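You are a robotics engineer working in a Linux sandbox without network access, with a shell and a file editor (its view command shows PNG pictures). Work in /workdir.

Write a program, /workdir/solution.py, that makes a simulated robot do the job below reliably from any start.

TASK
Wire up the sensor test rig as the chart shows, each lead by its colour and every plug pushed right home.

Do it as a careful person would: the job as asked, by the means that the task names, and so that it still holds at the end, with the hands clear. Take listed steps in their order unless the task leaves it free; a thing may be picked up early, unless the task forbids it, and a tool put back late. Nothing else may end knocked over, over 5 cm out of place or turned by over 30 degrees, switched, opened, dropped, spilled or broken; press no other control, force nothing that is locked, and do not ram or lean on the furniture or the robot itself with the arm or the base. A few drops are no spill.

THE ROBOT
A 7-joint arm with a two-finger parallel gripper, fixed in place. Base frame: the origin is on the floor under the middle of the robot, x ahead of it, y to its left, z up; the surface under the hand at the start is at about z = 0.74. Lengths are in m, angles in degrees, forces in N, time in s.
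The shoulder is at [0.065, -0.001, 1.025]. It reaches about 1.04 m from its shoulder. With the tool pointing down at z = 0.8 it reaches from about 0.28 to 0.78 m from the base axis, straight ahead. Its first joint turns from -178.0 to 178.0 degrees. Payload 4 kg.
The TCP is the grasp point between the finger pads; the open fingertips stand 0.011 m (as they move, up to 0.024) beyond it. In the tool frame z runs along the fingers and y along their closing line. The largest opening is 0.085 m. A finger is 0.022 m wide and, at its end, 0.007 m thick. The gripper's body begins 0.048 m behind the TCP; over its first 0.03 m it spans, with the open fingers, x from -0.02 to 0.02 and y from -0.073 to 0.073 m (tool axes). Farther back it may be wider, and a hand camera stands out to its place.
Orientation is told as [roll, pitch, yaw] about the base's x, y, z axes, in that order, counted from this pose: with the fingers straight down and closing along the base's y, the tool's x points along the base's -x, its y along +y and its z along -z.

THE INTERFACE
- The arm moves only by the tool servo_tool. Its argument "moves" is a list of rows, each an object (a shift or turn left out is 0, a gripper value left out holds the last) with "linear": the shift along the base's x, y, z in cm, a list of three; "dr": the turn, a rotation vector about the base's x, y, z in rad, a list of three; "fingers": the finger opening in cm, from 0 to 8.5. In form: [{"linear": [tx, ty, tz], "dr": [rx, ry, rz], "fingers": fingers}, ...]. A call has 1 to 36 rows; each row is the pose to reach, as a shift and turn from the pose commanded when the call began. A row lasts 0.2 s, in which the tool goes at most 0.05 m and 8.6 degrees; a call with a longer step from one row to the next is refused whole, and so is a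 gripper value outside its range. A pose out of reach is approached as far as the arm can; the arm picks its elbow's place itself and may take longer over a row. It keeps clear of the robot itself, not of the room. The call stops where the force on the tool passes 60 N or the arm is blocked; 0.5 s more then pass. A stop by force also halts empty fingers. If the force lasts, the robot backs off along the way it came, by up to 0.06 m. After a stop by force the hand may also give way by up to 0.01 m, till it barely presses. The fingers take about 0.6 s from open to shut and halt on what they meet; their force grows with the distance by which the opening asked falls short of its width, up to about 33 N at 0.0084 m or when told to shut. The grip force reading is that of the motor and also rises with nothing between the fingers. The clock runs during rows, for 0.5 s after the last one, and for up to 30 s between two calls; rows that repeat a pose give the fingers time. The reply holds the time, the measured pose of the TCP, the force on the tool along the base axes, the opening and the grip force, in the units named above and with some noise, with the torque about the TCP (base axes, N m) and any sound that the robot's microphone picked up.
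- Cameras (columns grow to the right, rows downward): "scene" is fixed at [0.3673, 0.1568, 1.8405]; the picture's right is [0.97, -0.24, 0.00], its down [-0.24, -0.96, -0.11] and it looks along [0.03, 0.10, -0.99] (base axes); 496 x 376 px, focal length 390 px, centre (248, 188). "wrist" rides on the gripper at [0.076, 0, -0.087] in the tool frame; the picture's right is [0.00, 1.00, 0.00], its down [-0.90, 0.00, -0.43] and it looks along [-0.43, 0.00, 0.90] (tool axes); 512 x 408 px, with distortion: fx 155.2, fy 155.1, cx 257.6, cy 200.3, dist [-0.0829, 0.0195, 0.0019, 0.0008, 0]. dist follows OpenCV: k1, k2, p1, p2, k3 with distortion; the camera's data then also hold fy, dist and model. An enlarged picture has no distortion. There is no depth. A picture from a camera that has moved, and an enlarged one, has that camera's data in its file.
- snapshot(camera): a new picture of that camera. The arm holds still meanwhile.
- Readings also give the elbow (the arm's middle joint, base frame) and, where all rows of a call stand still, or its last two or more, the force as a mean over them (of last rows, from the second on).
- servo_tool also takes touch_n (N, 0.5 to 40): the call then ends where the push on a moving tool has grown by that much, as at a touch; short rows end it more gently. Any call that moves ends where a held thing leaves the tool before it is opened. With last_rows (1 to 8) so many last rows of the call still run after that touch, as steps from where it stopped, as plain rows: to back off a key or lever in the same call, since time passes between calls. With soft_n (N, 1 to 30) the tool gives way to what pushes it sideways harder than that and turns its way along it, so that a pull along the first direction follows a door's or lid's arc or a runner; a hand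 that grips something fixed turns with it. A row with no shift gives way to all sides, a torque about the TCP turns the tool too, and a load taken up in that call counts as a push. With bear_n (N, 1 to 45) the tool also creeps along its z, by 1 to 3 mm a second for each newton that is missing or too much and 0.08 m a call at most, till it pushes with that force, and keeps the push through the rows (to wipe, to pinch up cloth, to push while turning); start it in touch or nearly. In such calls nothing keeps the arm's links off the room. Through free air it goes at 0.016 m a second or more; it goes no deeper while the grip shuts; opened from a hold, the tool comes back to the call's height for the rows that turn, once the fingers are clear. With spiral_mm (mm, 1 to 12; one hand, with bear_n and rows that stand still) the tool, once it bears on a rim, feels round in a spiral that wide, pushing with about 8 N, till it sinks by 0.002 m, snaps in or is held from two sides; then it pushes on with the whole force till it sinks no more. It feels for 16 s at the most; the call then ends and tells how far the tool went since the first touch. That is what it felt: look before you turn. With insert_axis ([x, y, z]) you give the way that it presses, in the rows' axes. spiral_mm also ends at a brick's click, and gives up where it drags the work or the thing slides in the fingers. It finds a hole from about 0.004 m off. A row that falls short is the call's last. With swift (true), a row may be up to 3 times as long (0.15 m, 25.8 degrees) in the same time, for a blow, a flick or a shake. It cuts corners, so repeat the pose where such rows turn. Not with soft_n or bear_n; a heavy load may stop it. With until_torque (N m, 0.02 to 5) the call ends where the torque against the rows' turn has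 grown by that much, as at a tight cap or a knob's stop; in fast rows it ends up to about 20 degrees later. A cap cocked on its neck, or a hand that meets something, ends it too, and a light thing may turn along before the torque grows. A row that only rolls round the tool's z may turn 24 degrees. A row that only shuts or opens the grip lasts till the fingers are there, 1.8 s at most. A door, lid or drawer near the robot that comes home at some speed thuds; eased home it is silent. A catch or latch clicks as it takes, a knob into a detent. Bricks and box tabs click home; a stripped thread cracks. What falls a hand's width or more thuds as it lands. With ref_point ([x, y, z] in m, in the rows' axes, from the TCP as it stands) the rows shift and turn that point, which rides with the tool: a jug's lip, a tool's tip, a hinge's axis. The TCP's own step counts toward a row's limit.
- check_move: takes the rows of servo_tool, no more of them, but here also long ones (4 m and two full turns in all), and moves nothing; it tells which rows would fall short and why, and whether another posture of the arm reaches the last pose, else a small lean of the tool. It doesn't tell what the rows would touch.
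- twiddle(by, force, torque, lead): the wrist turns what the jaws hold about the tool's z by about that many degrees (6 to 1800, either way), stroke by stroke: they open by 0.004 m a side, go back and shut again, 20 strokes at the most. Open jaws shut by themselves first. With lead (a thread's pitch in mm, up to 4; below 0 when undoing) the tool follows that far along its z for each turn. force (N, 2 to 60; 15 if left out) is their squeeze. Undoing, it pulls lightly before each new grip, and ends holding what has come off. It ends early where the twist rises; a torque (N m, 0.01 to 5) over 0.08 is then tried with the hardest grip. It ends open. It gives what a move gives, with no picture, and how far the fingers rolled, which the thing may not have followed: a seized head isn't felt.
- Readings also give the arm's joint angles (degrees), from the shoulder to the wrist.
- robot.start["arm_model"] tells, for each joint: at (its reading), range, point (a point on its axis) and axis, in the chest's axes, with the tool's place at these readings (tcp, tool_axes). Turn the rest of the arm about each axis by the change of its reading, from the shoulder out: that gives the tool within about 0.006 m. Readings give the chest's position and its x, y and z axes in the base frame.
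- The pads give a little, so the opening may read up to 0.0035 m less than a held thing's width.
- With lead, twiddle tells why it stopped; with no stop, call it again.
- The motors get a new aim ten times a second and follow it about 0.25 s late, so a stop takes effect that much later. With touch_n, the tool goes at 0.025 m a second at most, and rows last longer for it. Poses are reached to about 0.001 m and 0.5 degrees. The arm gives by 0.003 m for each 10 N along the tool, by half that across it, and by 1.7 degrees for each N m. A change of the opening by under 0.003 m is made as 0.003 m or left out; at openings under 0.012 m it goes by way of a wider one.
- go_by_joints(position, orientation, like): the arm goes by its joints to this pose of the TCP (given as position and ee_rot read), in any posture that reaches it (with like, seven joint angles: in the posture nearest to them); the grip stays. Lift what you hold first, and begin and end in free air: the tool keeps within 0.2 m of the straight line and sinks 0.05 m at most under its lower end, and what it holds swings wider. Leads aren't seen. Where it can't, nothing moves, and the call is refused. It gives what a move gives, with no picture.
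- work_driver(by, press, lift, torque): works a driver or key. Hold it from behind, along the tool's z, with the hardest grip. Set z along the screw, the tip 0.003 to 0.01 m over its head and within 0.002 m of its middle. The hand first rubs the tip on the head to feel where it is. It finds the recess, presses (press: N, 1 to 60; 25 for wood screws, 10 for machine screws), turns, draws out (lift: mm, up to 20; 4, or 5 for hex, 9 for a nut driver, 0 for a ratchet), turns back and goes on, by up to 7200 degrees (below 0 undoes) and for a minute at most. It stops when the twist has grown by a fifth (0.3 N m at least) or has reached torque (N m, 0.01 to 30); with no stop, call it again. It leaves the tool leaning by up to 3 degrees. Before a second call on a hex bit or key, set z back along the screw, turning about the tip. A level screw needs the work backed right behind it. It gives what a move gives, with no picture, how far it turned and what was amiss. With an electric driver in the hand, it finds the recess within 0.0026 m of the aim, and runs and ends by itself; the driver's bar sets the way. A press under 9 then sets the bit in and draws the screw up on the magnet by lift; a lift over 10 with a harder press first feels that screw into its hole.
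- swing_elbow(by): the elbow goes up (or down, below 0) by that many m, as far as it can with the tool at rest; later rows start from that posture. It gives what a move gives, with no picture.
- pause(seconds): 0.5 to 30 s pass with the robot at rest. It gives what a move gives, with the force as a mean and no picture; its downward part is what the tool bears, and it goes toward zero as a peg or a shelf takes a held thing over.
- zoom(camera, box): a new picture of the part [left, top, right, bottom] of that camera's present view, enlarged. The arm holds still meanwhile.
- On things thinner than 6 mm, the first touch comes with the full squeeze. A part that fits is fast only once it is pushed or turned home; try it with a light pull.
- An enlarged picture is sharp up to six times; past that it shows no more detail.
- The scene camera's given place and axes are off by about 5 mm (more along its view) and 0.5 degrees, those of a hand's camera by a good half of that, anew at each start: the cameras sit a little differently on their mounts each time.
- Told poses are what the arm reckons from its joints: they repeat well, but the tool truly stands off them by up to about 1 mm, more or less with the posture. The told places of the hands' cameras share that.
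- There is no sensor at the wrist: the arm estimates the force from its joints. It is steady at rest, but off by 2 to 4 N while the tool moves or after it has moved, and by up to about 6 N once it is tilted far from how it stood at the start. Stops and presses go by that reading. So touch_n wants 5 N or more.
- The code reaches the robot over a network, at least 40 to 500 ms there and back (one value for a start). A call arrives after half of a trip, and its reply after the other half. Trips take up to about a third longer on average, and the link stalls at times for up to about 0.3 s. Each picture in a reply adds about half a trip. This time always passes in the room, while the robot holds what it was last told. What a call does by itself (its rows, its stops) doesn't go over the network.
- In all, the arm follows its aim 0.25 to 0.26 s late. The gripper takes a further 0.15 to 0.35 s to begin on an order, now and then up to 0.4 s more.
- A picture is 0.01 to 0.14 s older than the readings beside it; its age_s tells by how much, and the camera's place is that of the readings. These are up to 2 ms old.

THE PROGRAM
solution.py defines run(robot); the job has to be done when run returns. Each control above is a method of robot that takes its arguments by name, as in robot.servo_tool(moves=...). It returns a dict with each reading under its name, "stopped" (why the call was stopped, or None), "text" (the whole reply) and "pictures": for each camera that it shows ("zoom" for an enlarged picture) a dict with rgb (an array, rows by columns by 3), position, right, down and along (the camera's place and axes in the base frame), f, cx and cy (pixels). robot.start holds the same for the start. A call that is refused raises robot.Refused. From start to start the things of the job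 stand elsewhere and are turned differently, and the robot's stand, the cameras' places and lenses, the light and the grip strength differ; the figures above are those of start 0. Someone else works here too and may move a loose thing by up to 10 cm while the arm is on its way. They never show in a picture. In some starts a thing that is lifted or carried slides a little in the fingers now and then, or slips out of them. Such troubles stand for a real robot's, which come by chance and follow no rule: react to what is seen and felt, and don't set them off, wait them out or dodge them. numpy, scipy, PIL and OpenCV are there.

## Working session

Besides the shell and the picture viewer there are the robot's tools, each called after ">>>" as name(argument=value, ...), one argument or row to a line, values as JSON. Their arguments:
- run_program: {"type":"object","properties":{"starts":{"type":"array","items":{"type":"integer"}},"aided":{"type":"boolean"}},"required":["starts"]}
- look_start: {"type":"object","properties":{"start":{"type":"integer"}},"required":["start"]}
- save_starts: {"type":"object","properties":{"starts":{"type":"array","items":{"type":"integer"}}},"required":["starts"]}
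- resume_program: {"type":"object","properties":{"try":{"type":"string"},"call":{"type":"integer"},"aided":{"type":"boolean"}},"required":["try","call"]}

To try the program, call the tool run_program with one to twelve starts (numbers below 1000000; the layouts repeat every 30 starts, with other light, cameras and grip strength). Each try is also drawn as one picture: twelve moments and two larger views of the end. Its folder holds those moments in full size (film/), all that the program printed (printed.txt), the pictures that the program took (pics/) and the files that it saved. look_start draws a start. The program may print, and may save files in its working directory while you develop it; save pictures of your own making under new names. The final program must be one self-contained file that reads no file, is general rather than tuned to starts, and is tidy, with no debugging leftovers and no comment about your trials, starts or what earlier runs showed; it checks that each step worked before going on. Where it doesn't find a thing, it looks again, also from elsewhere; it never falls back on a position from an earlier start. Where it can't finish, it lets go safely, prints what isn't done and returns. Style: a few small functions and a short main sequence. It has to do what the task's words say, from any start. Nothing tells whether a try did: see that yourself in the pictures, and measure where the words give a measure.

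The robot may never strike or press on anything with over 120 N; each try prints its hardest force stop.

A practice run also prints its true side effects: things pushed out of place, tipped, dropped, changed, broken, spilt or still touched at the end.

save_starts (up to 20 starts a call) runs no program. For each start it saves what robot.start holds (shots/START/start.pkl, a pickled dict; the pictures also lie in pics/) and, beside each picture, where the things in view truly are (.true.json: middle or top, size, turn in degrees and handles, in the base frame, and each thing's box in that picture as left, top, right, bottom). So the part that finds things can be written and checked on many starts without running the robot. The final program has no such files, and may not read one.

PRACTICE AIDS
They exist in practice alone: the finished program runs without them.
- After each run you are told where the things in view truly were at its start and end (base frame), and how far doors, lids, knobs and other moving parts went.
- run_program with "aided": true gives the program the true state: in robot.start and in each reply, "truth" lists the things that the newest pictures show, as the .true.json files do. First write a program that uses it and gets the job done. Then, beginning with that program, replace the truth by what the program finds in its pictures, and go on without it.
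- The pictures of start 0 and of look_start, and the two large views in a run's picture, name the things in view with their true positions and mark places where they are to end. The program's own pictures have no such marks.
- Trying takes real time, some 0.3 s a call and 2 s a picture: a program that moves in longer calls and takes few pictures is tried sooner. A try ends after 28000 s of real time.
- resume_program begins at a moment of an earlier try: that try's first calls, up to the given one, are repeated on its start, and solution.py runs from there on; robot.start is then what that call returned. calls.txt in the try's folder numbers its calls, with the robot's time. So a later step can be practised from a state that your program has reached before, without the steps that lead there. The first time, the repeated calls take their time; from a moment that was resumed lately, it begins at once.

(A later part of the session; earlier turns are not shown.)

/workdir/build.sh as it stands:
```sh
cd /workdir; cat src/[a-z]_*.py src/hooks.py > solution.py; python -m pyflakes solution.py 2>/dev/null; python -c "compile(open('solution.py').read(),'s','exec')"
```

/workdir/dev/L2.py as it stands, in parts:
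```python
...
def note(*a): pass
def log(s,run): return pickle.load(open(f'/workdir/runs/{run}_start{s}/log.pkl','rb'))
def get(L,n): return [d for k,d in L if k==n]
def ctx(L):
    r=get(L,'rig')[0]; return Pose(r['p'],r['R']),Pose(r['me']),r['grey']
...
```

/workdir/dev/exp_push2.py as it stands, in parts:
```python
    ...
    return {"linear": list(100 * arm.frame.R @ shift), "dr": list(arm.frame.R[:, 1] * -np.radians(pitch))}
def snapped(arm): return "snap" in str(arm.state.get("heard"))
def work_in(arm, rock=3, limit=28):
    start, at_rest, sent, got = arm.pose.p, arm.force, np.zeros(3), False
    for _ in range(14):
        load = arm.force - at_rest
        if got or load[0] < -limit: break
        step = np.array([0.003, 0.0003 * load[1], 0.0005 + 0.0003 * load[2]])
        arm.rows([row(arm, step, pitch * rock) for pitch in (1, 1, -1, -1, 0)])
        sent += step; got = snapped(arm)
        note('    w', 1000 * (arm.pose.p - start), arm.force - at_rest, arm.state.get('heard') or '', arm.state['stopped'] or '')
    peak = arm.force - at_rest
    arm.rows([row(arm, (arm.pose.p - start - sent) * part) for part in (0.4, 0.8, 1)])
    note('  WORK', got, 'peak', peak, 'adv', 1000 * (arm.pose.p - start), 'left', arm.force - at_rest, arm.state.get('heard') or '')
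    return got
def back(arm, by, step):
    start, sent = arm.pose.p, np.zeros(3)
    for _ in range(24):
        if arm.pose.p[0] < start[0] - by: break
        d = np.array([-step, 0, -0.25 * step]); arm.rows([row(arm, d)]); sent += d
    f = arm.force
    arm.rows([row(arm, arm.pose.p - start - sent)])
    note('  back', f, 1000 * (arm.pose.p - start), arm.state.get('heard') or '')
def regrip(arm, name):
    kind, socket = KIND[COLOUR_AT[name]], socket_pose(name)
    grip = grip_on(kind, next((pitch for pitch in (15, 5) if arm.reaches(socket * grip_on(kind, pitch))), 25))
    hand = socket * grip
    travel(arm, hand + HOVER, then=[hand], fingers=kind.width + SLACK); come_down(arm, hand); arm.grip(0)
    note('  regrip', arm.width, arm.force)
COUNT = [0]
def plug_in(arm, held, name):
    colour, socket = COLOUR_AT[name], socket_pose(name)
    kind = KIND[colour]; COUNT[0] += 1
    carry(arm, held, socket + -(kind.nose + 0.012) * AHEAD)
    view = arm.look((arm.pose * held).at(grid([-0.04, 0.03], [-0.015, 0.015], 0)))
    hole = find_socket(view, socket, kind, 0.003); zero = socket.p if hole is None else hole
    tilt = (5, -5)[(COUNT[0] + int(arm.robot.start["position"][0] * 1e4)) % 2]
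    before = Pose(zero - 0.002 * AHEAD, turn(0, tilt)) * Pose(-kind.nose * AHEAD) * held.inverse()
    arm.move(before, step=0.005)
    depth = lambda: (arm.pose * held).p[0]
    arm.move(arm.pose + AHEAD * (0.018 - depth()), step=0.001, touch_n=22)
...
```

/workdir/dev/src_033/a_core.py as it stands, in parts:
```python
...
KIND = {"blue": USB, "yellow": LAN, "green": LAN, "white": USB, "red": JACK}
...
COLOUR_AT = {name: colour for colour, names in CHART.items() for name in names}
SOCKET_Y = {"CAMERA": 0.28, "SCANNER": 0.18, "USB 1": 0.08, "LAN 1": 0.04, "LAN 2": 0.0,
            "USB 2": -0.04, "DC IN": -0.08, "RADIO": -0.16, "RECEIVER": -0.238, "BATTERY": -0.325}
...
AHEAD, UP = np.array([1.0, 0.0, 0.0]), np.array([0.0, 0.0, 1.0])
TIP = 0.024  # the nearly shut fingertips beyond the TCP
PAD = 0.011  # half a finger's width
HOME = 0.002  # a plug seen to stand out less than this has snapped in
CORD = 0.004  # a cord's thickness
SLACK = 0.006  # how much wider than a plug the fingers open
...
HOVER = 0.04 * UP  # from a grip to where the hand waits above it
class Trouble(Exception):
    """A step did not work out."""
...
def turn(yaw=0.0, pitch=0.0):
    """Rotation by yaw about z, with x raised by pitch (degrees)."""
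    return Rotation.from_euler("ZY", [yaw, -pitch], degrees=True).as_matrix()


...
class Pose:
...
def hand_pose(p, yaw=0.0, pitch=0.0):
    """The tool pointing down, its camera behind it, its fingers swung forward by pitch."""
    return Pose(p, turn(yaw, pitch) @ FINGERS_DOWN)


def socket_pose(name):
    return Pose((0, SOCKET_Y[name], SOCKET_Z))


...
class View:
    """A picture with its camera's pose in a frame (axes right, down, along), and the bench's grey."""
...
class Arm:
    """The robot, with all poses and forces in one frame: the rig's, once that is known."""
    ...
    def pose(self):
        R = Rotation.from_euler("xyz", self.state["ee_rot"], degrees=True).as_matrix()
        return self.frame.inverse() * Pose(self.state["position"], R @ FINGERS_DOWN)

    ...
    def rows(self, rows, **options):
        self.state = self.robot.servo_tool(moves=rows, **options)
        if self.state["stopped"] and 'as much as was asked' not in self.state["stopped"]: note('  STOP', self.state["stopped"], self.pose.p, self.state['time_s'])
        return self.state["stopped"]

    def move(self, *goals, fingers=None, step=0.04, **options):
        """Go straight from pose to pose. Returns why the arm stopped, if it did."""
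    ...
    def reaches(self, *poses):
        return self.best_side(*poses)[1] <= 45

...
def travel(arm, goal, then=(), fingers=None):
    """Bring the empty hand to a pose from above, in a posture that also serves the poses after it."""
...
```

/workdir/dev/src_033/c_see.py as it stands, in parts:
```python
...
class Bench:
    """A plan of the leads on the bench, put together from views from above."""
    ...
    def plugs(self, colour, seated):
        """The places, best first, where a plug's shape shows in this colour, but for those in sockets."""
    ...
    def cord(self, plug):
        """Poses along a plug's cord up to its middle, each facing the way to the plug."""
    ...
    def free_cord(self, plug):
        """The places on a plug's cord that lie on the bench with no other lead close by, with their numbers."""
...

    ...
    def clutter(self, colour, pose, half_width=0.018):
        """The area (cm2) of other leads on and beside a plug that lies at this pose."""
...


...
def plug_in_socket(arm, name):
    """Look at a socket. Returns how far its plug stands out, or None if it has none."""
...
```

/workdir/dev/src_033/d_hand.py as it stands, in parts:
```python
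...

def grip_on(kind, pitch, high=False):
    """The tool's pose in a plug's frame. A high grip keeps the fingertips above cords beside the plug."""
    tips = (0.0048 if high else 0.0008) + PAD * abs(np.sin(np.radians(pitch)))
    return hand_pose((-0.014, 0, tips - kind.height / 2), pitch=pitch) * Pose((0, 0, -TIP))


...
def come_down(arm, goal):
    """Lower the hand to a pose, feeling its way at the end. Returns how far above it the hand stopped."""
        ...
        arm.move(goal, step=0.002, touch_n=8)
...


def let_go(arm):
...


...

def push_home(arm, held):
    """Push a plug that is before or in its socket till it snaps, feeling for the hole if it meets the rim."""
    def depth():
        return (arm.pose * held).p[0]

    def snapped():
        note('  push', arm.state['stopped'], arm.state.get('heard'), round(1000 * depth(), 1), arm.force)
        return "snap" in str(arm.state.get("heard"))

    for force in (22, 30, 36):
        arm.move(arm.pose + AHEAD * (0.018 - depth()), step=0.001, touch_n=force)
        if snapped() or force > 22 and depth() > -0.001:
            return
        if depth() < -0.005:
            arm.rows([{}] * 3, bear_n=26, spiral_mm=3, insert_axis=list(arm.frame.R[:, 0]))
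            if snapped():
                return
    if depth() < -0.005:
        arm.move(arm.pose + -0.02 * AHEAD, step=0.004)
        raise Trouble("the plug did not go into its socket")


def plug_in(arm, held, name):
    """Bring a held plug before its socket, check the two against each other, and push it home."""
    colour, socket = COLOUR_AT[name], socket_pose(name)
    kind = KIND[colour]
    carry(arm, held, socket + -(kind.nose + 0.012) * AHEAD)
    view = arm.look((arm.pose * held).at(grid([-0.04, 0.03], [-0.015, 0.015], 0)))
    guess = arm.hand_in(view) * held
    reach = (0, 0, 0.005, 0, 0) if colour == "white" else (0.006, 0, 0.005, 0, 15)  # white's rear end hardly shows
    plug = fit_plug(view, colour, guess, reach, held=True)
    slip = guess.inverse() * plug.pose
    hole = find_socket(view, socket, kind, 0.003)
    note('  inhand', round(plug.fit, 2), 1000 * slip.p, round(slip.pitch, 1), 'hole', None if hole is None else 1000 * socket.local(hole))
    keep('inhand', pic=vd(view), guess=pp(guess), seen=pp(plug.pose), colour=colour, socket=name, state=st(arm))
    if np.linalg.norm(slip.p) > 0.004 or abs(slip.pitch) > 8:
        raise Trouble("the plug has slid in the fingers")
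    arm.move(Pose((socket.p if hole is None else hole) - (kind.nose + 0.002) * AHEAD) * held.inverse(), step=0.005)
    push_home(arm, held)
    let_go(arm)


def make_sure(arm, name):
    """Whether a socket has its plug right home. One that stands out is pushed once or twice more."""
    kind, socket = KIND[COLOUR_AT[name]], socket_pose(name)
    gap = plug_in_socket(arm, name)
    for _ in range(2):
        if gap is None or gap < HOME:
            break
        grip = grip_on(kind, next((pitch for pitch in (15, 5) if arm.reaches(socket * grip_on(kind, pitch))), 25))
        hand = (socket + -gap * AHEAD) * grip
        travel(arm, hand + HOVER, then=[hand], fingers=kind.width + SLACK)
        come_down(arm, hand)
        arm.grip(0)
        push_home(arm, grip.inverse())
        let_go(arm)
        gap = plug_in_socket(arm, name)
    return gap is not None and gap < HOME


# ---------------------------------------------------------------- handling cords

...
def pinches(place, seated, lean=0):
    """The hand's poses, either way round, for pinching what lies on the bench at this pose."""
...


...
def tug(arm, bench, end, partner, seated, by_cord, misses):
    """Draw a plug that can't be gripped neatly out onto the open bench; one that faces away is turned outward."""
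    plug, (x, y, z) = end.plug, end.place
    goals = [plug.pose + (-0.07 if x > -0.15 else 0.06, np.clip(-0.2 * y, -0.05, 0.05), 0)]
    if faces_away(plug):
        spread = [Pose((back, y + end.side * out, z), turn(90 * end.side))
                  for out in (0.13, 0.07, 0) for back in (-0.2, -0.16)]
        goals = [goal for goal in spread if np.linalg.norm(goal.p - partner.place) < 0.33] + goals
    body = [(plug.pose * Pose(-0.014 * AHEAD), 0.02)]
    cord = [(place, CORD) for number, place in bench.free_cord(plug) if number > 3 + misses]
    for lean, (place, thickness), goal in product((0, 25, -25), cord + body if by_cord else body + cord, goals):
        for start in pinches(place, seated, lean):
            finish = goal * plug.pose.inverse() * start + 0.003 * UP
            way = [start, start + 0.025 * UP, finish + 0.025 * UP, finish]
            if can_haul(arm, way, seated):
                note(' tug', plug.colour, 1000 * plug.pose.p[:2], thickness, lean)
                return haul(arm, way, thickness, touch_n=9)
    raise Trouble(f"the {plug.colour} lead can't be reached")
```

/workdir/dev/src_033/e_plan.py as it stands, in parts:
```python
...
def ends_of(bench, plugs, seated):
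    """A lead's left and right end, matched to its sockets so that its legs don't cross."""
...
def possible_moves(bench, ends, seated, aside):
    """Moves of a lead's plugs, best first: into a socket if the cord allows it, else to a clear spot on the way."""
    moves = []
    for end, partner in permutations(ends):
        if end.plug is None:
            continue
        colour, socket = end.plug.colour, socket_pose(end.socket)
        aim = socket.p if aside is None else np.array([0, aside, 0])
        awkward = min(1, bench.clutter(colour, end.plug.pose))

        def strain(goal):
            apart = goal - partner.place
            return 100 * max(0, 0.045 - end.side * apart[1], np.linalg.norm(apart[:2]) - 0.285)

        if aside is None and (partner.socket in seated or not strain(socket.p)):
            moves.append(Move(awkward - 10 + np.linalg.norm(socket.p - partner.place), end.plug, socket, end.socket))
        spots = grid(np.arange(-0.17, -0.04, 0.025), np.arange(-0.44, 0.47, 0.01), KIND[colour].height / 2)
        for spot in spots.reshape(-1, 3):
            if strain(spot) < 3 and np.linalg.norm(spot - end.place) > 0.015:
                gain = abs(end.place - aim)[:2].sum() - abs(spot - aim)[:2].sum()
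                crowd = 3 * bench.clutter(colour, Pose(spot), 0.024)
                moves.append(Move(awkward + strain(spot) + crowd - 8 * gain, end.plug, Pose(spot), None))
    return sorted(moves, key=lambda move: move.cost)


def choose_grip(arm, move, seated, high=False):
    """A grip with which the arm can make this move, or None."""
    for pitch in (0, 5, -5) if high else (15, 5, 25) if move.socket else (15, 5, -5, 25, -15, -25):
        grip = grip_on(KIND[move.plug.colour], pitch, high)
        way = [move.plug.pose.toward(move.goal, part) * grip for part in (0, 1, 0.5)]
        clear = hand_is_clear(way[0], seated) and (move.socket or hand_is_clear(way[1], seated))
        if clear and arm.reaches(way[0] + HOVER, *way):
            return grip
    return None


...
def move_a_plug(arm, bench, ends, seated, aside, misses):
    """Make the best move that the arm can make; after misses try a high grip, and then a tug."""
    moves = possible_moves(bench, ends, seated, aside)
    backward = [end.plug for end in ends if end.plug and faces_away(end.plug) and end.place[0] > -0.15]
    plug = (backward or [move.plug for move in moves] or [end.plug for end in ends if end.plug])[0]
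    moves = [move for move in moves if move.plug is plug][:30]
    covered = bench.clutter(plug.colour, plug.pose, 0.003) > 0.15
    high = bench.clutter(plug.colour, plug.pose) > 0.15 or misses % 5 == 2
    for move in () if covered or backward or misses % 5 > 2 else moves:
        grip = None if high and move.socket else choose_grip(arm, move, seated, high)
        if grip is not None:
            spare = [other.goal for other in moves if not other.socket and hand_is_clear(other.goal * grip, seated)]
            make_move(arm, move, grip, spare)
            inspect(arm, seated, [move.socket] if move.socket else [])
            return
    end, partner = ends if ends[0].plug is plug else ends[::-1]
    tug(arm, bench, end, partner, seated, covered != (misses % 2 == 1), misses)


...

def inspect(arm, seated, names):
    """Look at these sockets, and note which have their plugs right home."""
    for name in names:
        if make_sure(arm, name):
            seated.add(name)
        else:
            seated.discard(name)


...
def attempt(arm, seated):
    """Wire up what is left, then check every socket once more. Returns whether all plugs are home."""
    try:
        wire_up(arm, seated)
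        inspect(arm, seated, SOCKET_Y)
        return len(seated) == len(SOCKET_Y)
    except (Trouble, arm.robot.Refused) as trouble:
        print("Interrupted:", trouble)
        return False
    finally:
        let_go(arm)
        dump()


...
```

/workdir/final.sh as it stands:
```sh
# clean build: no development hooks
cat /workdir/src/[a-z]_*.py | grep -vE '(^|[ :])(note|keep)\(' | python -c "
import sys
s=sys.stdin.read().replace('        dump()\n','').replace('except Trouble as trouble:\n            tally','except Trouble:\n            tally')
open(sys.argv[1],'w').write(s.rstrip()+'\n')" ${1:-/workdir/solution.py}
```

View /tmp/a.png

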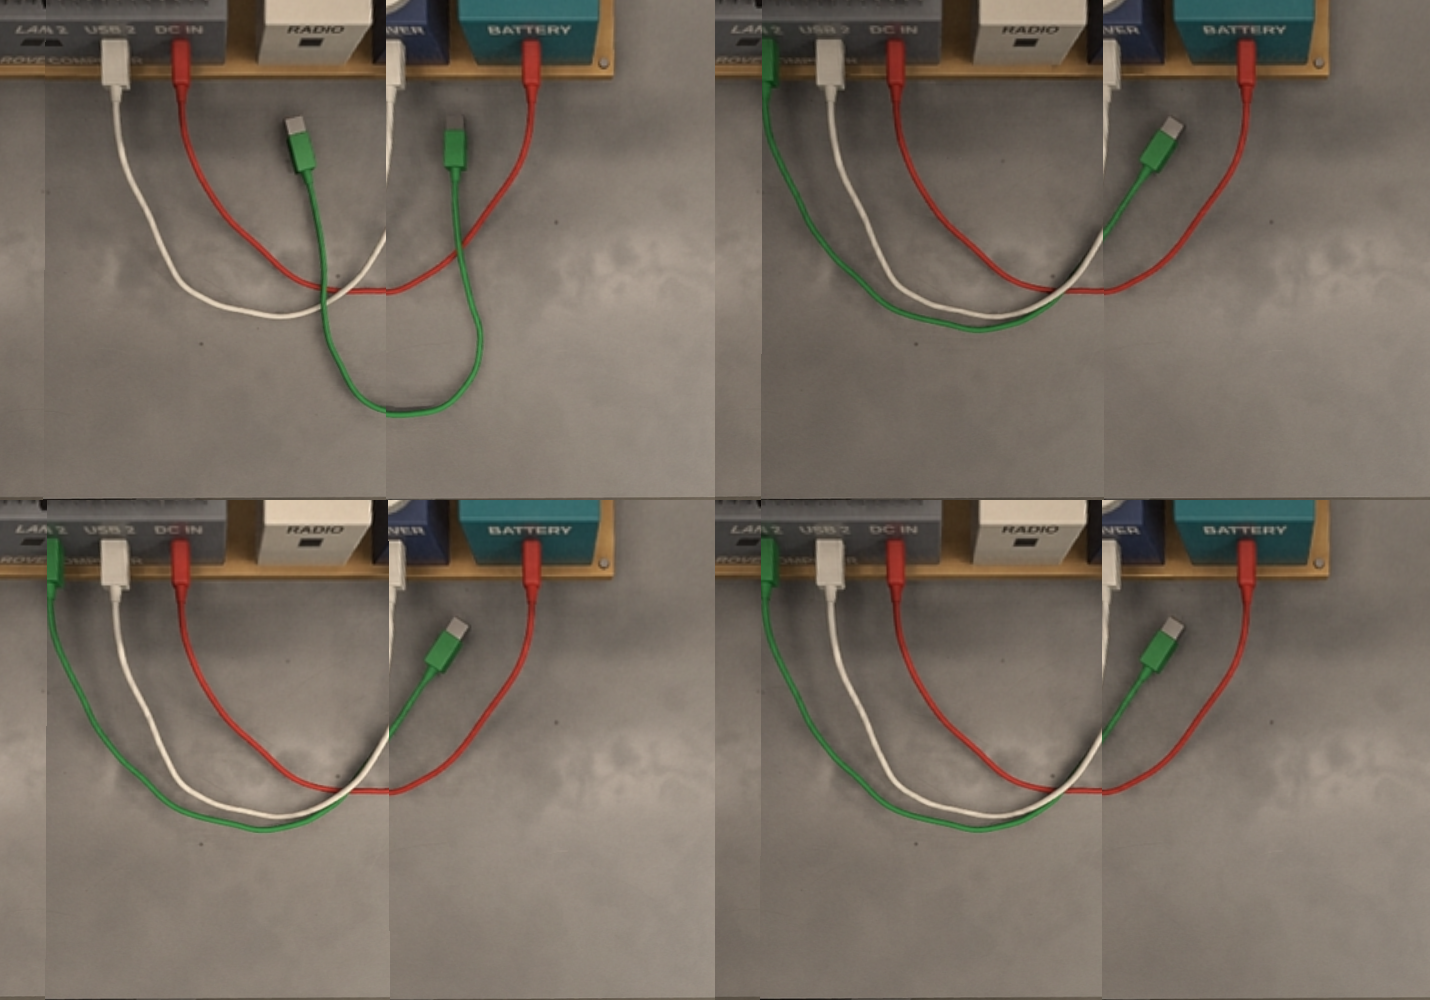

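```bash
cd /workdir; python - <<'E'
import re
p='src/d_hand.py'; s=open(p).read()
a=s.index('def push_home'); b=s.index('def plug_in(')
s=s[:a]+'''def snapped(arm):
    return "snap" in str(arm.state.get("heard"))


def work_in(arm, force):
    """Press the held plug in till it snaps or bears this force, rocking and giving way so that it can't jam."""
    def row(shift, pitch=0):
        return {"linear": list(100 * arm.frame.R @ shift), "dr": list(np.radians(pitch) * arm.frame.R[:, 1])}

    start, at_rest, sent, snap = arm.pose.p, arm.force, np.zeros(3), False
    for _ in range(14):
        load = arm.force - at_rest
        if snap or load[0] < -force:
            break
        step = (0.003, 0, 0.0005) + 0.0003 * load * (0, 1, 1)
        arm.rows([row(step, pitch) for pitch in (-3, -3, 3, 3, 0)])
        sent, snap = sent + step, snapped(arm)
    note('  work', snap, 'peak', arm.force - at_rest, 'adv', 1000 * (arm.pose.p - start), 'sent', 1000 * sent)
    arm.rows([row(part * (arm.pose.p - start - sent)) for part in (0.4, 0.8, 1)])  # ease off the sprung arm
    return snap


def push_home(arm, held):
    """Push a plug that is before its socket till it snaps, feeling for the hole if it meets the rim."""
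    def depth():
        return (arm.pose * held).p[0]

    arm.move(arm.pose + AHEAD * (0.018 - depth()), step=0.001, touch_n=22)
    note('  push', bool(arm.state['stopped']), arm.state.get('heard'), round(1000 * depth(), 1), arm.force)
    if snapped(arm) or work_in(arm, 26) or depth() > -0.004:
        return
    arm.rows([{}] * 3, bear_n=26, spiral_mm=3, insert_axis=list(arm.frame.R[:, 0]))
    note('  spiral', arm.state['stopped'], arm.state.get('heard'), round(1000 * depth(), 1), arm.force)
    if not snapped(arm) and not work_in(arm, 26) and depth() < -0.005:
        arm.move(arm.pose + -0.02 * AHEAD, step=0.004)
        raise Trouble("the plug did not go into its socket")


'''+s[b:]
a=s.index('def make_sure'); b=s.index('# ---------------------------------------------------------------- handling cords')
s=s[:a]+'''def press_again(arm, name, gap):
    """Take a fresh grip on a plug that stands out of its socket by this gap, and press it home."""
    kind, socket = KIND[COLOUR_AT[name]], socket_pose(name)
    grip = grip_on(kind, next((pitch for pitch in (15, 5) if arm.reaches(socket * grip_on(kind, pitch))), 25))
    hand = (socket + -max(gap, 0) * AHEAD) * grip
    travel(arm, hand + HOVER, then=[hand], fingers=kind.width + SLACK)
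    if come_down(arm, hand) < 0.0025:
        arm.grip(0)
        note('  regrip', name, arm.width, arm.force)
        if abs(arm.width - kind.width) < 0.002:
            work_in(arm, 22)
    let_go(arm)


def make_sure(arm, name, press):
    """Whether a socket has its plug right home. The plug is pressed again if asked, or if it stands out."""
    gap = plug_in_socket(arm, name)
    for anyway in (press, False):
        if gap is not None and (anyway or gap > HOME):
            press_again(arm, name, gap)
            gap = plug_in_socket(arm, name)
    return gap is not None and gap <= HOME


'''+s[b:]
open(p,'w').write(s)

p='src/e_plan.py'; s=open(p).read()
s=s.replace('''def inspect(arm, seated, names):''','''def inspect(arm, seated, names, press=False):''').replace("if make_sure(arm, name):","if make_sure(arm, name, press):")
s=s.replace('''    """Wire up what is left, then check every socket once more. Returns whether all plugs are home."""''','''    """Wire up what is left, then press and check every plug once more. Returns whether all are home."""''')
s=s.replace("inspect(arm, seated, SOCKET_Y)\n","inspect(arm, seated, SOCKET_Y, press=True)  # a cord that is moved may ease another's plug out\n")
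open(p,'w').write(s)
E
grep -n "push_home\|make_sure" src/*.py
cat > /tmp/v.py <<'E'
exec(open('/workdir/dev/L2.py').read())
L=log(70,'033'); rig,me,grey=ctx(L); S=get(L,'survey')
class R: start=pickle.load(open('/workdir/shots/10/start.pkl','rb'))
arm=Arm(R); arm.frame=rig
seated={'DC IN','BATTERY','USB 2','RECEIVER','LAN 2'}
B=Bench([View(p,rig,me,grey) for p in S[13]['pics']],seated)
pl=B.plugs('green',seated)[0]; print(pl.pose.p,pl.pose.yaw)
print([n for n,_ in B.free_cord(pl)])
for n,place in enumerate(B.cord(pl)):
    print(n,1000*place.p[:2],round(place.yaw),round(float(B.clutter('green',place*Pose(0.014*AHEAD),0.014)),2),round(float(B.clutter('green',place*Pose(0.014*AHEAD),0.008)),2),[len(pinches(place,seated,l)) for l in (0,25,-25)])
for back in (0.014,0.02,0.026):
  for dy in (0,15,25):
    print(back,dy,[len(pinches(pl.pose*Pose(-back*AHEAD,turn(dy)),seated,l)) for l in (0,15,25,-25)])
E
ls shots | head -40 | tr '\n' ' '; python /tmp/v.py
```

```text
src/d_hand.py:94:def push_home(arm, held):
src/d_hand.py:126:    push_home(arm, held)
src/d_hand.py:144:def make_sure(arm, name, press):
src/e_plan.py:172:        if make_sure(arm, name, press):
0 1 10 11 12 13 14 15 16 17 18 19 2 3 4 40 5 6 7 8 9 [-0.05 -0.27  0.01] -35.0
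[]
0 [ -70.84 -251.31] -35 0.81 0.29 [0, 1, 1]
1 [ -75.76 -247.87] -35 1.12 0.6 [1, 1, 1]
2 [ -80.85 -244.69] -32 1.26 0.72 [1, 1, 1]
3 [ -85.94 -241.51] -32 1.23 0.92 [1, 1, 1]
4 [ -90.85 -238.06] -35 1.07 1.0 [1, 1, 2]
5 [ -95.94 -234.89] -32 0.89 0.89 [1, 1, 2]
6 [-100.85 -231.44] -35 0.83 0.83 [1, 1, 2]
7 [-105.94 -228.26] -32 0.86 0.85 [1, 1, 2]
8 [-110.86 -224.82] -35 1.04 0.87 [2, 1, 2]
9 [-115.77 -221.38] -35 1.15 0.91 [2, 1, 2]
10 [-120.86 -218.2 ] -32 1.11 0.88 [2, 1, 2]
11 [-125.95 -215.02] -32 1.09 0.86 [2, 1, 2]
12 [-131.04 -211.84] -32 1.0 0.85 [2, 1, 2]
13 [-136.12 -208.66] -32 1.09 0.88 [2, 1, 2]
14 [-141.04 -205.22] -35 1.46 1.13 [2, 2, 2]
15 [-145.57 -201.29] -41 1.43 1.1 [2, 2, 2]
16 [-149.88 -197.12] -44 1.64 1.2 [2, 2, 2]
17 [-154.2  -192.95] -44 1.7 1.19 [2, 2, 2]
18 [-158.52 -188.78] -44 1.32 1.07 [2, 2, 2]
19 [-162.37 -184.19] -50 1.15 0.88 [2, 2, 2]
20 [-165.98 -179.39] -53 1.08 0.8 [2, 2, 2]
21 [-169.07 -174.25] -59 0.85 0.63 [2, 2, 2]
22 [-171.89 -168.95] -62 0.57 0.56 [2, 2, 2]
23 [-174.43 -163.51] -65 0.59 0.55 [2, 2, 2]
24 [-176.38 -157.84] -71 0.61 0.55 [2, 2, 2]
25 [-178.03 -152.07] -74 0.67 0.49 [2, 2, 2]
26 [-179.38 -146.23] -77 0.73 0.39 [2, 2, 2]
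27 [-180.11 -140.27] -83 0.75 0.35 [2, 2, 2]
28 [-180.22 -134.27] -89 0.77 0.27 [2, 2, 2]
29 [-179.7 -128.3] -95 0.85 0.16 [2, 2, 2]
30 [-178.86 -122.35] -98 0.84 0.06 [2, 2, 2]
31 [-177.72 -116.47] -101 0.78 0.01 [2, 2, 2]
32 [-176.57 -110.58] -101 0.83 0.01 [2, 2, 2]
33 [-175.43 -104.69] -101 0.89 0.01 [2, 2, 2]
34 [-174.28  -98.8 ] -101 0.86 0.0 [2, 2, 2]
35 [-172.83  -92.97] -104 0.85 0.0 [2, 2, 2]
0.014 0 [0, 0, 0, 0]
0.014 15 [0, 0, 0, 0]
0.014 25 [0, 1, 1, 1]
0.02 0 [0, 0, 1, 1]
0.02 15 [0, 1, 1, 1]
0.02 25 [1, 1, 1, 1]
0.026 0 [0, 1, 1, 1]
0.026 15 [1, 1, 1, 1]
0.026 25 [1, 1, 1, 1]
```

```bash
cd /workdir; python - <<'E'
p='src/d_hand.py'; s=open(p).read()
s=s.replace('''def grip_on(kind, pitch, high=False):
    """The tool's pose in a plug's frame. A high grip keeps the fingertips above cords beside the plug."""
    tips = (0.0048 if high else 0.0008) + PAD * abs(np.sin(np.radians(pitch)))
    return hand_pose((-0.014, 0, tips - kind.height / 2), pitch=pitch) * Pose((0, 0, -TIP))
''','''def grip_on(kind, pitch, high=False, rear=False):
    """The tool's pose in a plug's frame. A high grip keeps above cords beside the plug, a rear one off the rig."""
    tips = (0.0048 if high else 0.0008) + PAD * abs(np.sin(np.radians(pitch)))
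    return hand_pose((-0.022 if rear else -0.014, 0, tips - kind.height / 2), pitch=pitch) * Pose((0, 0, -TIP))
''')
s=s.replace('''    body = [(plug.pose * Pose(-0.014 * AHEAD), 0.02)]
    cord = [(place, CORD) for number, place in bench.free_cord(plug) if number > 3 + misses]
    for lean, (place, thickness), goal in product((0, 25, -25), cord + body if by_cord else body + cord, goals):
''','''    body = [(plug.pose * Pose(-0.014 * AHEAD), 0.02)]
    cord = [(place, CORD) for number, place in bench.free_cord(plug) if number > 3 + misses % 9]
    boot = [(plug.pose * Pose(-0.024 * AHEAD, turn(skew)), 0.02) for skew in (0, 25, -25)]
    holds = [*product((0, 25, -25), cord + body if by_cord else body + cord), *product((0, 25) * (misses > 1), boot)]
    for (lean, (place, thickness)), goal in product(holds, goals):
''')
open(p,'w').write(s)

p='src/e_plan.py'; s=open(p).read()
s=s.replace('''                crowd = 3 * bench.clutter(colour, Pose(spot), 0.024)
''','''                boxed_in = spot[0] > -0.06 and any(abs(spot[1] - SOCKET_Y[name]) < 0.055 for name in seated)
                crowd = 3 * bench.clutter(colour, Pose(spot), 0.024) + 0.5 * boxed_in
''')
s=s.replace('''def choose_grip(arm, move, seated, high=False):''','''def choose_grip(arm, move, seated, high=False, rear=False):''')
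s=s.replace("grip = grip_on(KIND[move.plug.colour], pitch, high)","grip = grip_on(KIND[move.plug.colour], pitch, high, rear)")
s=s.replace('''    """Make the best move that the arm can make; after misses try a high grip, and then a tug."""''','''    """Make the best move that the arm can make; after misses try a rear or a high grip, and then a tug."""''')
s=s.replace('''    for move in () if covered or backward or misses % 5 > 2 else moves:
        grip = None if high and move.socket else choose_grip(arm, move, seated, high)
''','''    for rear, move in product({False, misses > 0}, () if covered or backward or misses % 5 > 2 else moves):
        grip = None if (high or rear) and move.socket else choose_grip(arm, move, seated, high, rear)
''')
open(p,'w').write(s)
E
sed -i 's/product({False, misses > 0}, ()/product((False, True)[:1 + misses], ()/' src/e_plan.py
cat > /tmp/v.py <<'E'
exec(open('/workdir/dev/L2.py').read())
L=log(70,'033'); rig,me,grey=ctx(L); S=get(L,'survey')
class R: start=pickle.load(open('/workdir/shots/10/start.pkl','rb'))
arm=Arm(R); arm.frame=rig
def make_move(arm,move,grip,spare): print('MOVE',move.plug.pose.p,move.socket or move.goal.p,round(move.cost,2),grip.p,grip.pitch)
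def inspect(*a): pass
def haul(arm,way,th,**k): print('HAUL',way[0].p,way[0].yaw,way[0].pitch,way[-1].p,th)
for k,seated in ((10,{'DC IN','BATTERY','USB 2','RECEIVER'}),(13,{'DC IN','BATTERY','USB 2','RECEIVER','LAN 2'})):
    B=Bench([View(p,rig,me,grey) for p in S[k]['pics']],seated)
    pls=B.plugs('green',seated)[:2-('LAN 2' in seated)]
    ends=ends_of(B,pls,seated)
    print([(round(m.cost,2),m.socket or list(np.round(1000*m.goal.p[:2]))) for m in possible_moves(B,ends,seated,None)[:8]])
    for misses in range(6):
        t=time.time()
        try: move_a_plug(arm,B,ends,seated,None,misses)
        except Trouble as e: print(e)
        print('   ',misses,round(time.time()-t,1))
E
python /tmp/v.py
```

```text
[(np.float64(-1.31), [np.float64(-45.0), np.float64(-270.0)]), (np.float64(-1.29), [np.float64(-170.0), np.float64(-210.0)]), (np.float64(-1.23), [np.float64(-45.0), np.float64(-280.0)]), (np.float64(-1.21), [np.float64(-170.0), np.float64(-220.0)]), (np.float64(-1.2), [np.float64(-170.0), np.float64(-200.0)]), (np.float64(-1.13), [np.float64(-170.0), np.float64(-230.0)]), (np.float64(-1.05), [np.float64(-170.0), np.float64(-240.0)]), (np.float64(-1.01), [np.float64(-95.0), np.float64(-320.0)])]
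MOVE [-0.11 -0.43  0.01] [-0.05 -0.27  0.01] -1.31 [-0.02  0.    0.02] -14.999999999999998
    0 0.0
MOVE [-0.11 -0.43  0.01] [-0.05 -0.27  0.01] -1.31 [-0.02  0.    0.02] -14.999999999999998
    1 0.0
MOVE [-0.11 -0.43  0.01] [-0.05 -0.27  0.01] -1.31 [-0.01  0.    0.02] 0.0
    2 0.0
HAUL [-0.16 -0.39  0.02] -38.0 0.0 [-0.23 -0.34  0.03] 0.004
    3 0.1
HAUL [-0.12 -0.43  0.02] -35.0 0.0 [-0.19 -0.38  0.03] 0.02
    4 0.0
MOVE [-0.11 -0.43  0.01] [-0.05 -0.27  0.01] -1.31 [-0.02  0.    0.02] -14.999999999999998
    5 0.0
[(np.float64(-9.65), 'RADIO'), (np.float64(-0.69), [np.float64(-45.0), np.float64(-160.0)]), (np.float64(-0.61), [np.float64(-45.0), np.float64(-170.0)]), (np.float64(-0.61), [np.float64(-45.0), np.float64(-150.0)]), (np.float64(-0.53), [np.float64(-45.0), np.float64(-180.0)]), (np.float64(-0.53), [np.float64(-45.0), np.float64(-140.0)]), (np.float64(-0.49), [np.float64(-70.0), np.float64(-160.0)]), (np.float64(-0.41), [np.float64(-70.0), np.float64(-170.0)])]
the green lead can't be reached
    0 0.1
the green lead can't be reached
    1 0.1
HAUL [-0.07 -0.25  0.02] -9.999999999999995 0.0 [-0.14 -0.2   0.03] 0.02
    2 0.1
HAUL [-0.07 -0.25  0.02] -9.999999999999995 0.0 [-0.14 -0.2   0.03] 0.02
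    3 0.0
HAUL [-0.07 -0.25  0.02] -9.999999999999995 0.0 [-0.14 -0.2   0.03] 0.02
    4 0.0
HAUL [-0.07 -0.25  0.02] -9.999999999999995 0.0 [-0.14 -0.2   0.03] 0.02
    5 0.1
```

```bash
cd /workdir; sed -i 's/+ 0.5 \* boxed_in/+ 0.8 * boxed_in/; s/grip = None if (high or rear) and move.socket else choose_grip(arm, move, seated, high, rear)/grip = None if (high or rear) and move.socket else choose_grip(arm, move, seated, high and not rear, rear)/' src/e_plan.py; python /tmp/v.py | cut -c1-300
python - <<'E'
import glob,re
SY={"CAMERA": 0.28, "SCANNER": 0.18, "USB 1": 0.08, "LAN 1": 0.04, "LAN 2": 0.0,"USB 2": -0.04, "DC IN": -0.08, "RADIO": -0.16, "RECEIVER": -0.238, "BATTERY": -0.325}
tot=0
for f in sorted(glob.glob('/workdir/runs/033_*/notes.txt')+glob.glob('/workdir/runs/026_*/notes.txt')):
    seated=set()
    for l in open(f):
        m=re.match(r'  seat (.*?) (0\.\d+) ',l)
        if m and float(m[2])>.58: seated.add(m[1])
        m=re.match(r' move (\w+).*-> \[ *(\S+) +(\S+) *\]',l)
        if m:
            tot+=1
            x,y=float(m[2])/1000,float(m[3])/1000
            near=[n for n in seated if abs(y-SY[n])<.055]
            if x>-.06 and near: print(f[14:26],m[1],x,y,near)
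print(tot)
E
```

```text
[(np.float64(-1.29), [np.float64(-170.0), np.float64(-210.0)]), (np.float64(-1.21), [np.float64(-170.0), np.float64(-220.0)]), (np.float64(-1.2), [np.float64(-170.0), np.float64(-200.0)]), (np.float64(-1.13), [np.float64(-170.0), np.float64(-230.0)]), (np.float64(-1.05), [np.float64(-170.0), np.floa
MOVE [-0.11 -0.43  0.01] [-0.17 -0.21  0.01] -1.29 [-0.02  0.    0.02] -14.999999999999998
    0 0.0
MOVE [-0.11 -0.43  0.01] [-0.17 -0.21  0.01] -1.29 [-0.02  0.    0.02] -14.999999999999998
    1 0.0
MOVE [-0.11 -0.43  0.01] [-0.17 -0.21  0.01] -1.29 [-0.01  0.    0.02] 0.0
    2 0.0
HAUL [-0.16 -0.39  0.02] -38.0 0.0 [-0.23 -0.34  0.03] 0.004
    3 0.1
HAUL [-0.12 -0.43  0.02] -35.0 0.0 [-0.19 -0.38  0.03] 0.02
    4 0.0
MOVE [-0.11 -0.43  0.01] [-0.17 -0.21  0.01] -1.29 [-0.02  0.    0.02] -14.999999999999998
    5 0.0
[(np.float64(-9.65), 'RADIO'), (np.float64(-0.69), [np.float64(-45.0), np.float64(-160.0)]), (np.float64(-0.61), [np.float64(-45.0), np.float64(-170.0)]), (np.float64(-0.61), [np.float64(-45.0), np.float64(-150.0)]), (np.float64(-0.53), [np.float64(-45.0), np.float64(-180.0)]), (np.float64(-0.53), [
the green lead can't be reached
    0 0.1
MOVE [-0.05 -0.27  0.01] [-0.05 -0.16  0.01] -0.69 [-0.03  0.    0.02] -14.999999999999998
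    1 0.1
MOVE [-0.05 -0.27  0.01] [-0.05 -0.16  0.01] -0.69 [-0.03  0.    0.02] -14.999999999999998
    2 0.1
HAUL [-0.07 -0.25  0.02] -9.999999999999995 0.0 [-0.14 -0.2   0.03] 0.02
    3 0.0
HAUL [-0.07 -0.25  0.02] -9.999999999999995 0.0 [-0.14 -0.2   0.03] 0.02
    4 0.0
MOVE [-0.05 -0.27  0.01] [-0.05 -0.16  0.01] -0.69 [-0.03  0.    0.02] -14.999999999999998
    5 0.1
026_start19/ red -0.045 -0.09 ['USB 2']
026_start37/ blue -0.045 0.15 ['SCANNER']
026_start37/ blue -0.045 0.08 ['LAN 1']
026_start37/ blue -0.045 0.08 ['LAN 1']
026_start37/ blue -0.045 0.08 ['LAN 1']
026_start38/ yellow -0.045 0.04 ['LAN 2']
026_start38/ white -0.045 -0.04 ['DC IN', 'LAN 2']
026_start40/ green -0.045 -0.25 ['RECEIVER']
026_start40/ white -0.045 -0.24 ['RECEIVER']
026_start40/ white -0.045 -0.24 ['RECEIVER']
026_start40/ white -0.045 -0.13 ['DC IN', 'RADIO']
026_start40/ white -0.045 -0.13 ['DC IN', 'RADIO']
026_start40/ white -0.045 -0.13 ['DC IN', 'RADIO']
026_start40/ white -0.045 -0.13 ['DC IN', 'RADIO']
026_start40/ white -0.045 -0.13 ['DC IN', 'RADIO']
026_start40/ white -0.045 -0.24 ['RECEIVER']
026_start40/ white -0.045 -0.24 ['RECEIVER']
026_start40/ white -0.045 -0.24 ['RECEIVER']
026_start40/ white -0.045 -0.24 ['RECEIVER']
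026_start41/ red -0.045 -0.13 ['RADIO']
026_start41/ yellow -0.045 -0.04 ['DC IN', 'LAN 2']
026_start42/ blue -0.045 0.14 ['SCANNER']
026_start42/ red -0.045 -0.19 ['RECEIVER', 'RADIO']
026_start44/ white -0.045 -0.04 ['DC IN', 'LAN 2']
026_start44/ blue -0.045 0.13 ['SCANNER']
026_start46/ white -0.045 -0.13 ['DC IN']
026_start46/ blue -0.045 0.22 ['SCANNER']
026_start49/ white -0.045 -0.04 ['DC IN']
026_start49/ green -0.045 0.0 ['USB 2', 'LAN 1']
033_start20/ white -0.045 -0.04 ['DC IN', 'LAN 2']
033_start21/ red -0.045 -0.12 ['RADIO']
033_start22/ white -0.045 -0.04 ['DC IN', 'LAN 2']
033_start24/ blue -0.045 0.15 ['SCANNER']
033_start25/ white -0.045 -0.05 ['DC IN', 'LAN 2']
033_start25/ white -0.045 0.04 ['LAN 2']
033_start26/ white -0.045 -0.12 ['RADIO']
033_start26/ yellow -0.045 0.05 ['LAN 2']
033_start26/ red -0.045 -0.11 ['RADIO']
033_start27/ blue -0.045 0.15 ['SCANNER']
033_start28/ red -0.045 -0.09 ['USB 2']
033_start29/ green -0.045 -0.12 ['DC IN']
033_start70/ green -0.045 -0.27 ['BATTERY', 'RECEIVER']
033_start79/ white -0.045 -0.04 ['DC IN', 'LAN 2']
033_start79/ blue -0.045 0.09 ['LAN 1']
104
```

```bash
cd /workdir; python - <<'E'
p='src/e_plan.py'; s=open(p).read()
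s=s.replace('''                boxed_in = spot[0] > -0.06 and any(abs(spot[1] - SOCKET_Y[name]) < 0.055 for name in seated)
                crowd = 3 * bench.clutter(colour, Pose(spot), 0.024) + 0.8 * boxed_in
''','''                crowd = 3 * bench.clutter(colour, Pose(spot), 0.024)
''')
open(p,'w').write(s)
E
diff -r dev/src_033 src; sh build.sh; sh final.sh /tmp/final.py; python -c "
s=open('/tmp/final.py').read(); compile(s,'f','exec'); print(len(s.splitlines()), max(map(len,s.splitlines())))"
```

```text
diff -r dev/src_033/d_hand.py src/d_hand.py
3,4c3,4
< def grip_on(kind, pitch, high=False):
<     """The tool's pose in a plug's frame. A high grip keeps the fingertips above cords beside the plug."""
---
> def grip_on(kind, pitch, high=False, rear=False):
>     """The tool's pose in a plug's frame. A high grip keeps above cords beside the plug, a rear one off the rig."""
6c6
<     return hand_pose((-0.014, 0, tips - kind.height / 2), pitch=pitch) * Pose((0, 0, -TIP))
---
>     return hand_pose((-0.022 if rear else -0.014, 0, tips - kind.height / 2), pitch=pitch) * Pose((0, 0, -TIP))
71a72,93
> def snapped(arm):
>     return "snap" in str(arm.state.get("heard"))
> 
> 
> def work_in(arm, force):
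>     """Press the held plug in till it snaps or bears this force, rocking and giving way so that it can't jam."""
>     def row(shift, pitch=0):
>         return {"linear": list(100 * arm.frame.R @ shift), "dr": list(np.radians(pitch) * arm.frame.R[:, 1])}
> 
>     start, at_rest, sent, snap = arm.pose.p, arm.force, np.zeros(3), False
>     for _ in range(14):
>         load = arm.force - at_rest
>         if snap or load[0] < -force:
>             break
>         step = (0.003, 0, 0.0005) + 0.0003 * load * (0, 1, 1)
>         arm.rows([row(step, pitch) for pitch in (-3, -3, 3, 3, 0)])
>         sent, snap = sent + step, snapped(arm)
>     note('  work', snap, 'peak', arm.force - at_rest, 'adv', 1000 * (arm.pose.p - start), 'sent', 1000 * sent)
>     arm.rows([row(part * (arm.pose.p - start - sent)) for part in (0.4, 0.8, 1)])  # ease off the sprung arm
>     return snap
> 
> 
73c95
<     """Push a plug that is before or in its socket till it snaps, feeling for the hole if it meets the rim."""
---
>     """Push a plug that is before its socket till it snaps, feeling for the hole if it meets the rim."""
77,89c99,105
<     def snapped():
<         note('  push', arm.state['stopped'], arm.state.get('heard'), round(1000 * depth(), 1), arm.force)
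<         return "snap" in str(arm.state.get("heard"))
< 
<     for force in (22, 30, 36):
<         arm.move(arm.pose + AHEAD * (0.018 - depth()), step=0.001, touch_n=force)
<         if snapped() or force > 22 and depth() > -0.001:
<             return
<         if depth() < -0.005:
<             arm.rows([{}] * 3, bear_n=26, spiral_mm=3, insert_axis=list(arm.frame.R[:, 0]))
<             if snapped():
<                 return
<     if depth() < -0.005:
---
>     arm.move(arm.pose + AHEAD * (0.018 - depth()), step=0.001, touch_n=22)
>     note('  push', bool(arm.state['stopped']), arm.state.get('heard'), round(1000 * depth(), 1), arm.force)
>     if snapped(arm) or work_in(arm, 26) or depth() > -0.004:
>         return
>     arm.rows([{}] * 3, bear_n=26, spiral_mm=3, insert_axis=list(arm.frame.R[:, 0]))
>     note('  spiral', arm.state['stopped'], arm.state.get('heard'), round(1000 * depth(), 1), arm.force)
>     if not snapped(arm) and not work_in(arm, 26) and depth() < -0.005:
114,115c130,131
< def make_sure(arm, name):
<     """Whether a socket has its plug right home. One that stands out is pushed once or twice more."""
---
> def press_again(arm, name, gap):
>     """Take a fresh grip on a plug that stands out of its socket by this gap, and press it home."""
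117,124c133,136
<     gap = plug_in_socket(arm, name)
<     for _ in range(2):
<         if gap is None or gap < HOME:
<             break
<         grip = grip_on(kind, next((pitch for pitch in (15, 5) if arm.reaches(socket * grip_on(kind, pitch))), 25))
<         hand = (socket + -gap * AHEAD) * grip
<         travel(arm, hand + HOVER, then=[hand], fingers=kind.width + SLACK)
<         come_down(arm, hand)
---
>     grip = grip_on(kind, next((pitch for pitch in (15, 5) if arm.reaches(socket * grip_on(kind, pitch))), 25))
>     hand = (socket + -max(gap, 0) * AHEAD) * grip
>     travel(arm, hand + HOVER, then=[hand], fingers=kind.width + SLACK)
>     if come_down(arm, hand) < 0.0025:
126,129c138,151
<         push_home(arm, grip.inverse())
<         let_go(arm)
<         gap = plug_in_socket(arm, name)
<     return gap is not None and gap < HOME
---
>         note('  regrip', name, arm.width, arm.force)
>         if abs(arm.width - kind.width) < 0.002:
>             work_in(arm, 22)
>     let_go(arm)
> 
> 
> def make_sure(arm, name, press):
>     """Whether a socket has its plug right home. The plug is pressed again if asked, or if it stands out."""
>     gap = plug_in_socket(arm, name)
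>     for anyway in (press, False):
>         if gap is not None and (anyway or gap > HOME):
>             press_again(arm, name, gap)
>             gap = plug_in_socket(arm, name)
>     return gap is not None and gap <= HOME
198,199c220,223
<     cord = [(place, CORD) for number, place in bench.free_cord(plug) if number > 3 + misses]
<     for lean, (place, thickness), goal in product((0, 25, -25), cord + body if by_cord else body + cord, goals):
---
>     cord = [(place, CORD) for number, place in bench.free_cord(plug) if number > 3 + misses % 9]
>     boot = [(plug.pose * Pose(-0.024 * AHEAD, turn(skew)), 0.02) for skew in (0, 25, -25)]
>     holds = [*product((0, 25, -25), cord + body if by_cord else body + cord), *product((0, 25) * (misses > 1), boot)]
>     for (lean, (place, thickness)), goal in product(holds, goals):
diff -r dev/src_033/e_plan.py src/e_plan.py
100c100
< def choose_grip(arm, move, seated, high=False):
---
> def choose_grip(arm, move, seated, high=False, rear=False):
103c103
<         grip = grip_on(KIND[move.plug.colour], pitch, high)
---
>         grip = grip_on(KIND[move.plug.colour], pitch, high, rear)
130c130
<     """Make the best move that the arm can make; after misses try a high grip, and then a tug."""
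---
>     """Make the best move that the arm can make; after misses try a rear or a high grip, and then a tug."""
137,138c137,138
<     for move in () if covered or backward or misses % 5 > 2 else moves:
<         grip = None if high and move.socket else choose_grip(arm, move, seated, high)
---
>     for rear, move in product((False, True)[:1 + misses], () if covered or backward or misses % 5 > 2 else moves):
>         grip = None if (high or rear) and move.socket else choose_grip(arm, move, seated, high and not rear, rear)
169c169
< def inspect(arm, seated, names):
---
> def inspect(arm, seated, names, press=False):
172c172
<         if make_sure(arm, name):
---
>         if make_sure(arm, name, press):
235c235
<     """Wire up what is left, then check every socket once more. Returns whether all plugs are home."""
---
>     """Wire up what is left, then press and check every plug once more. Returns whether all are home."""
238c238
<         inspect(arm, seated, SOCKET_Y)
---
>         inspect(arm, seated, SOCKET_Y, press=True)  # a cord that is moved may ease another's plug out
1146 118
```

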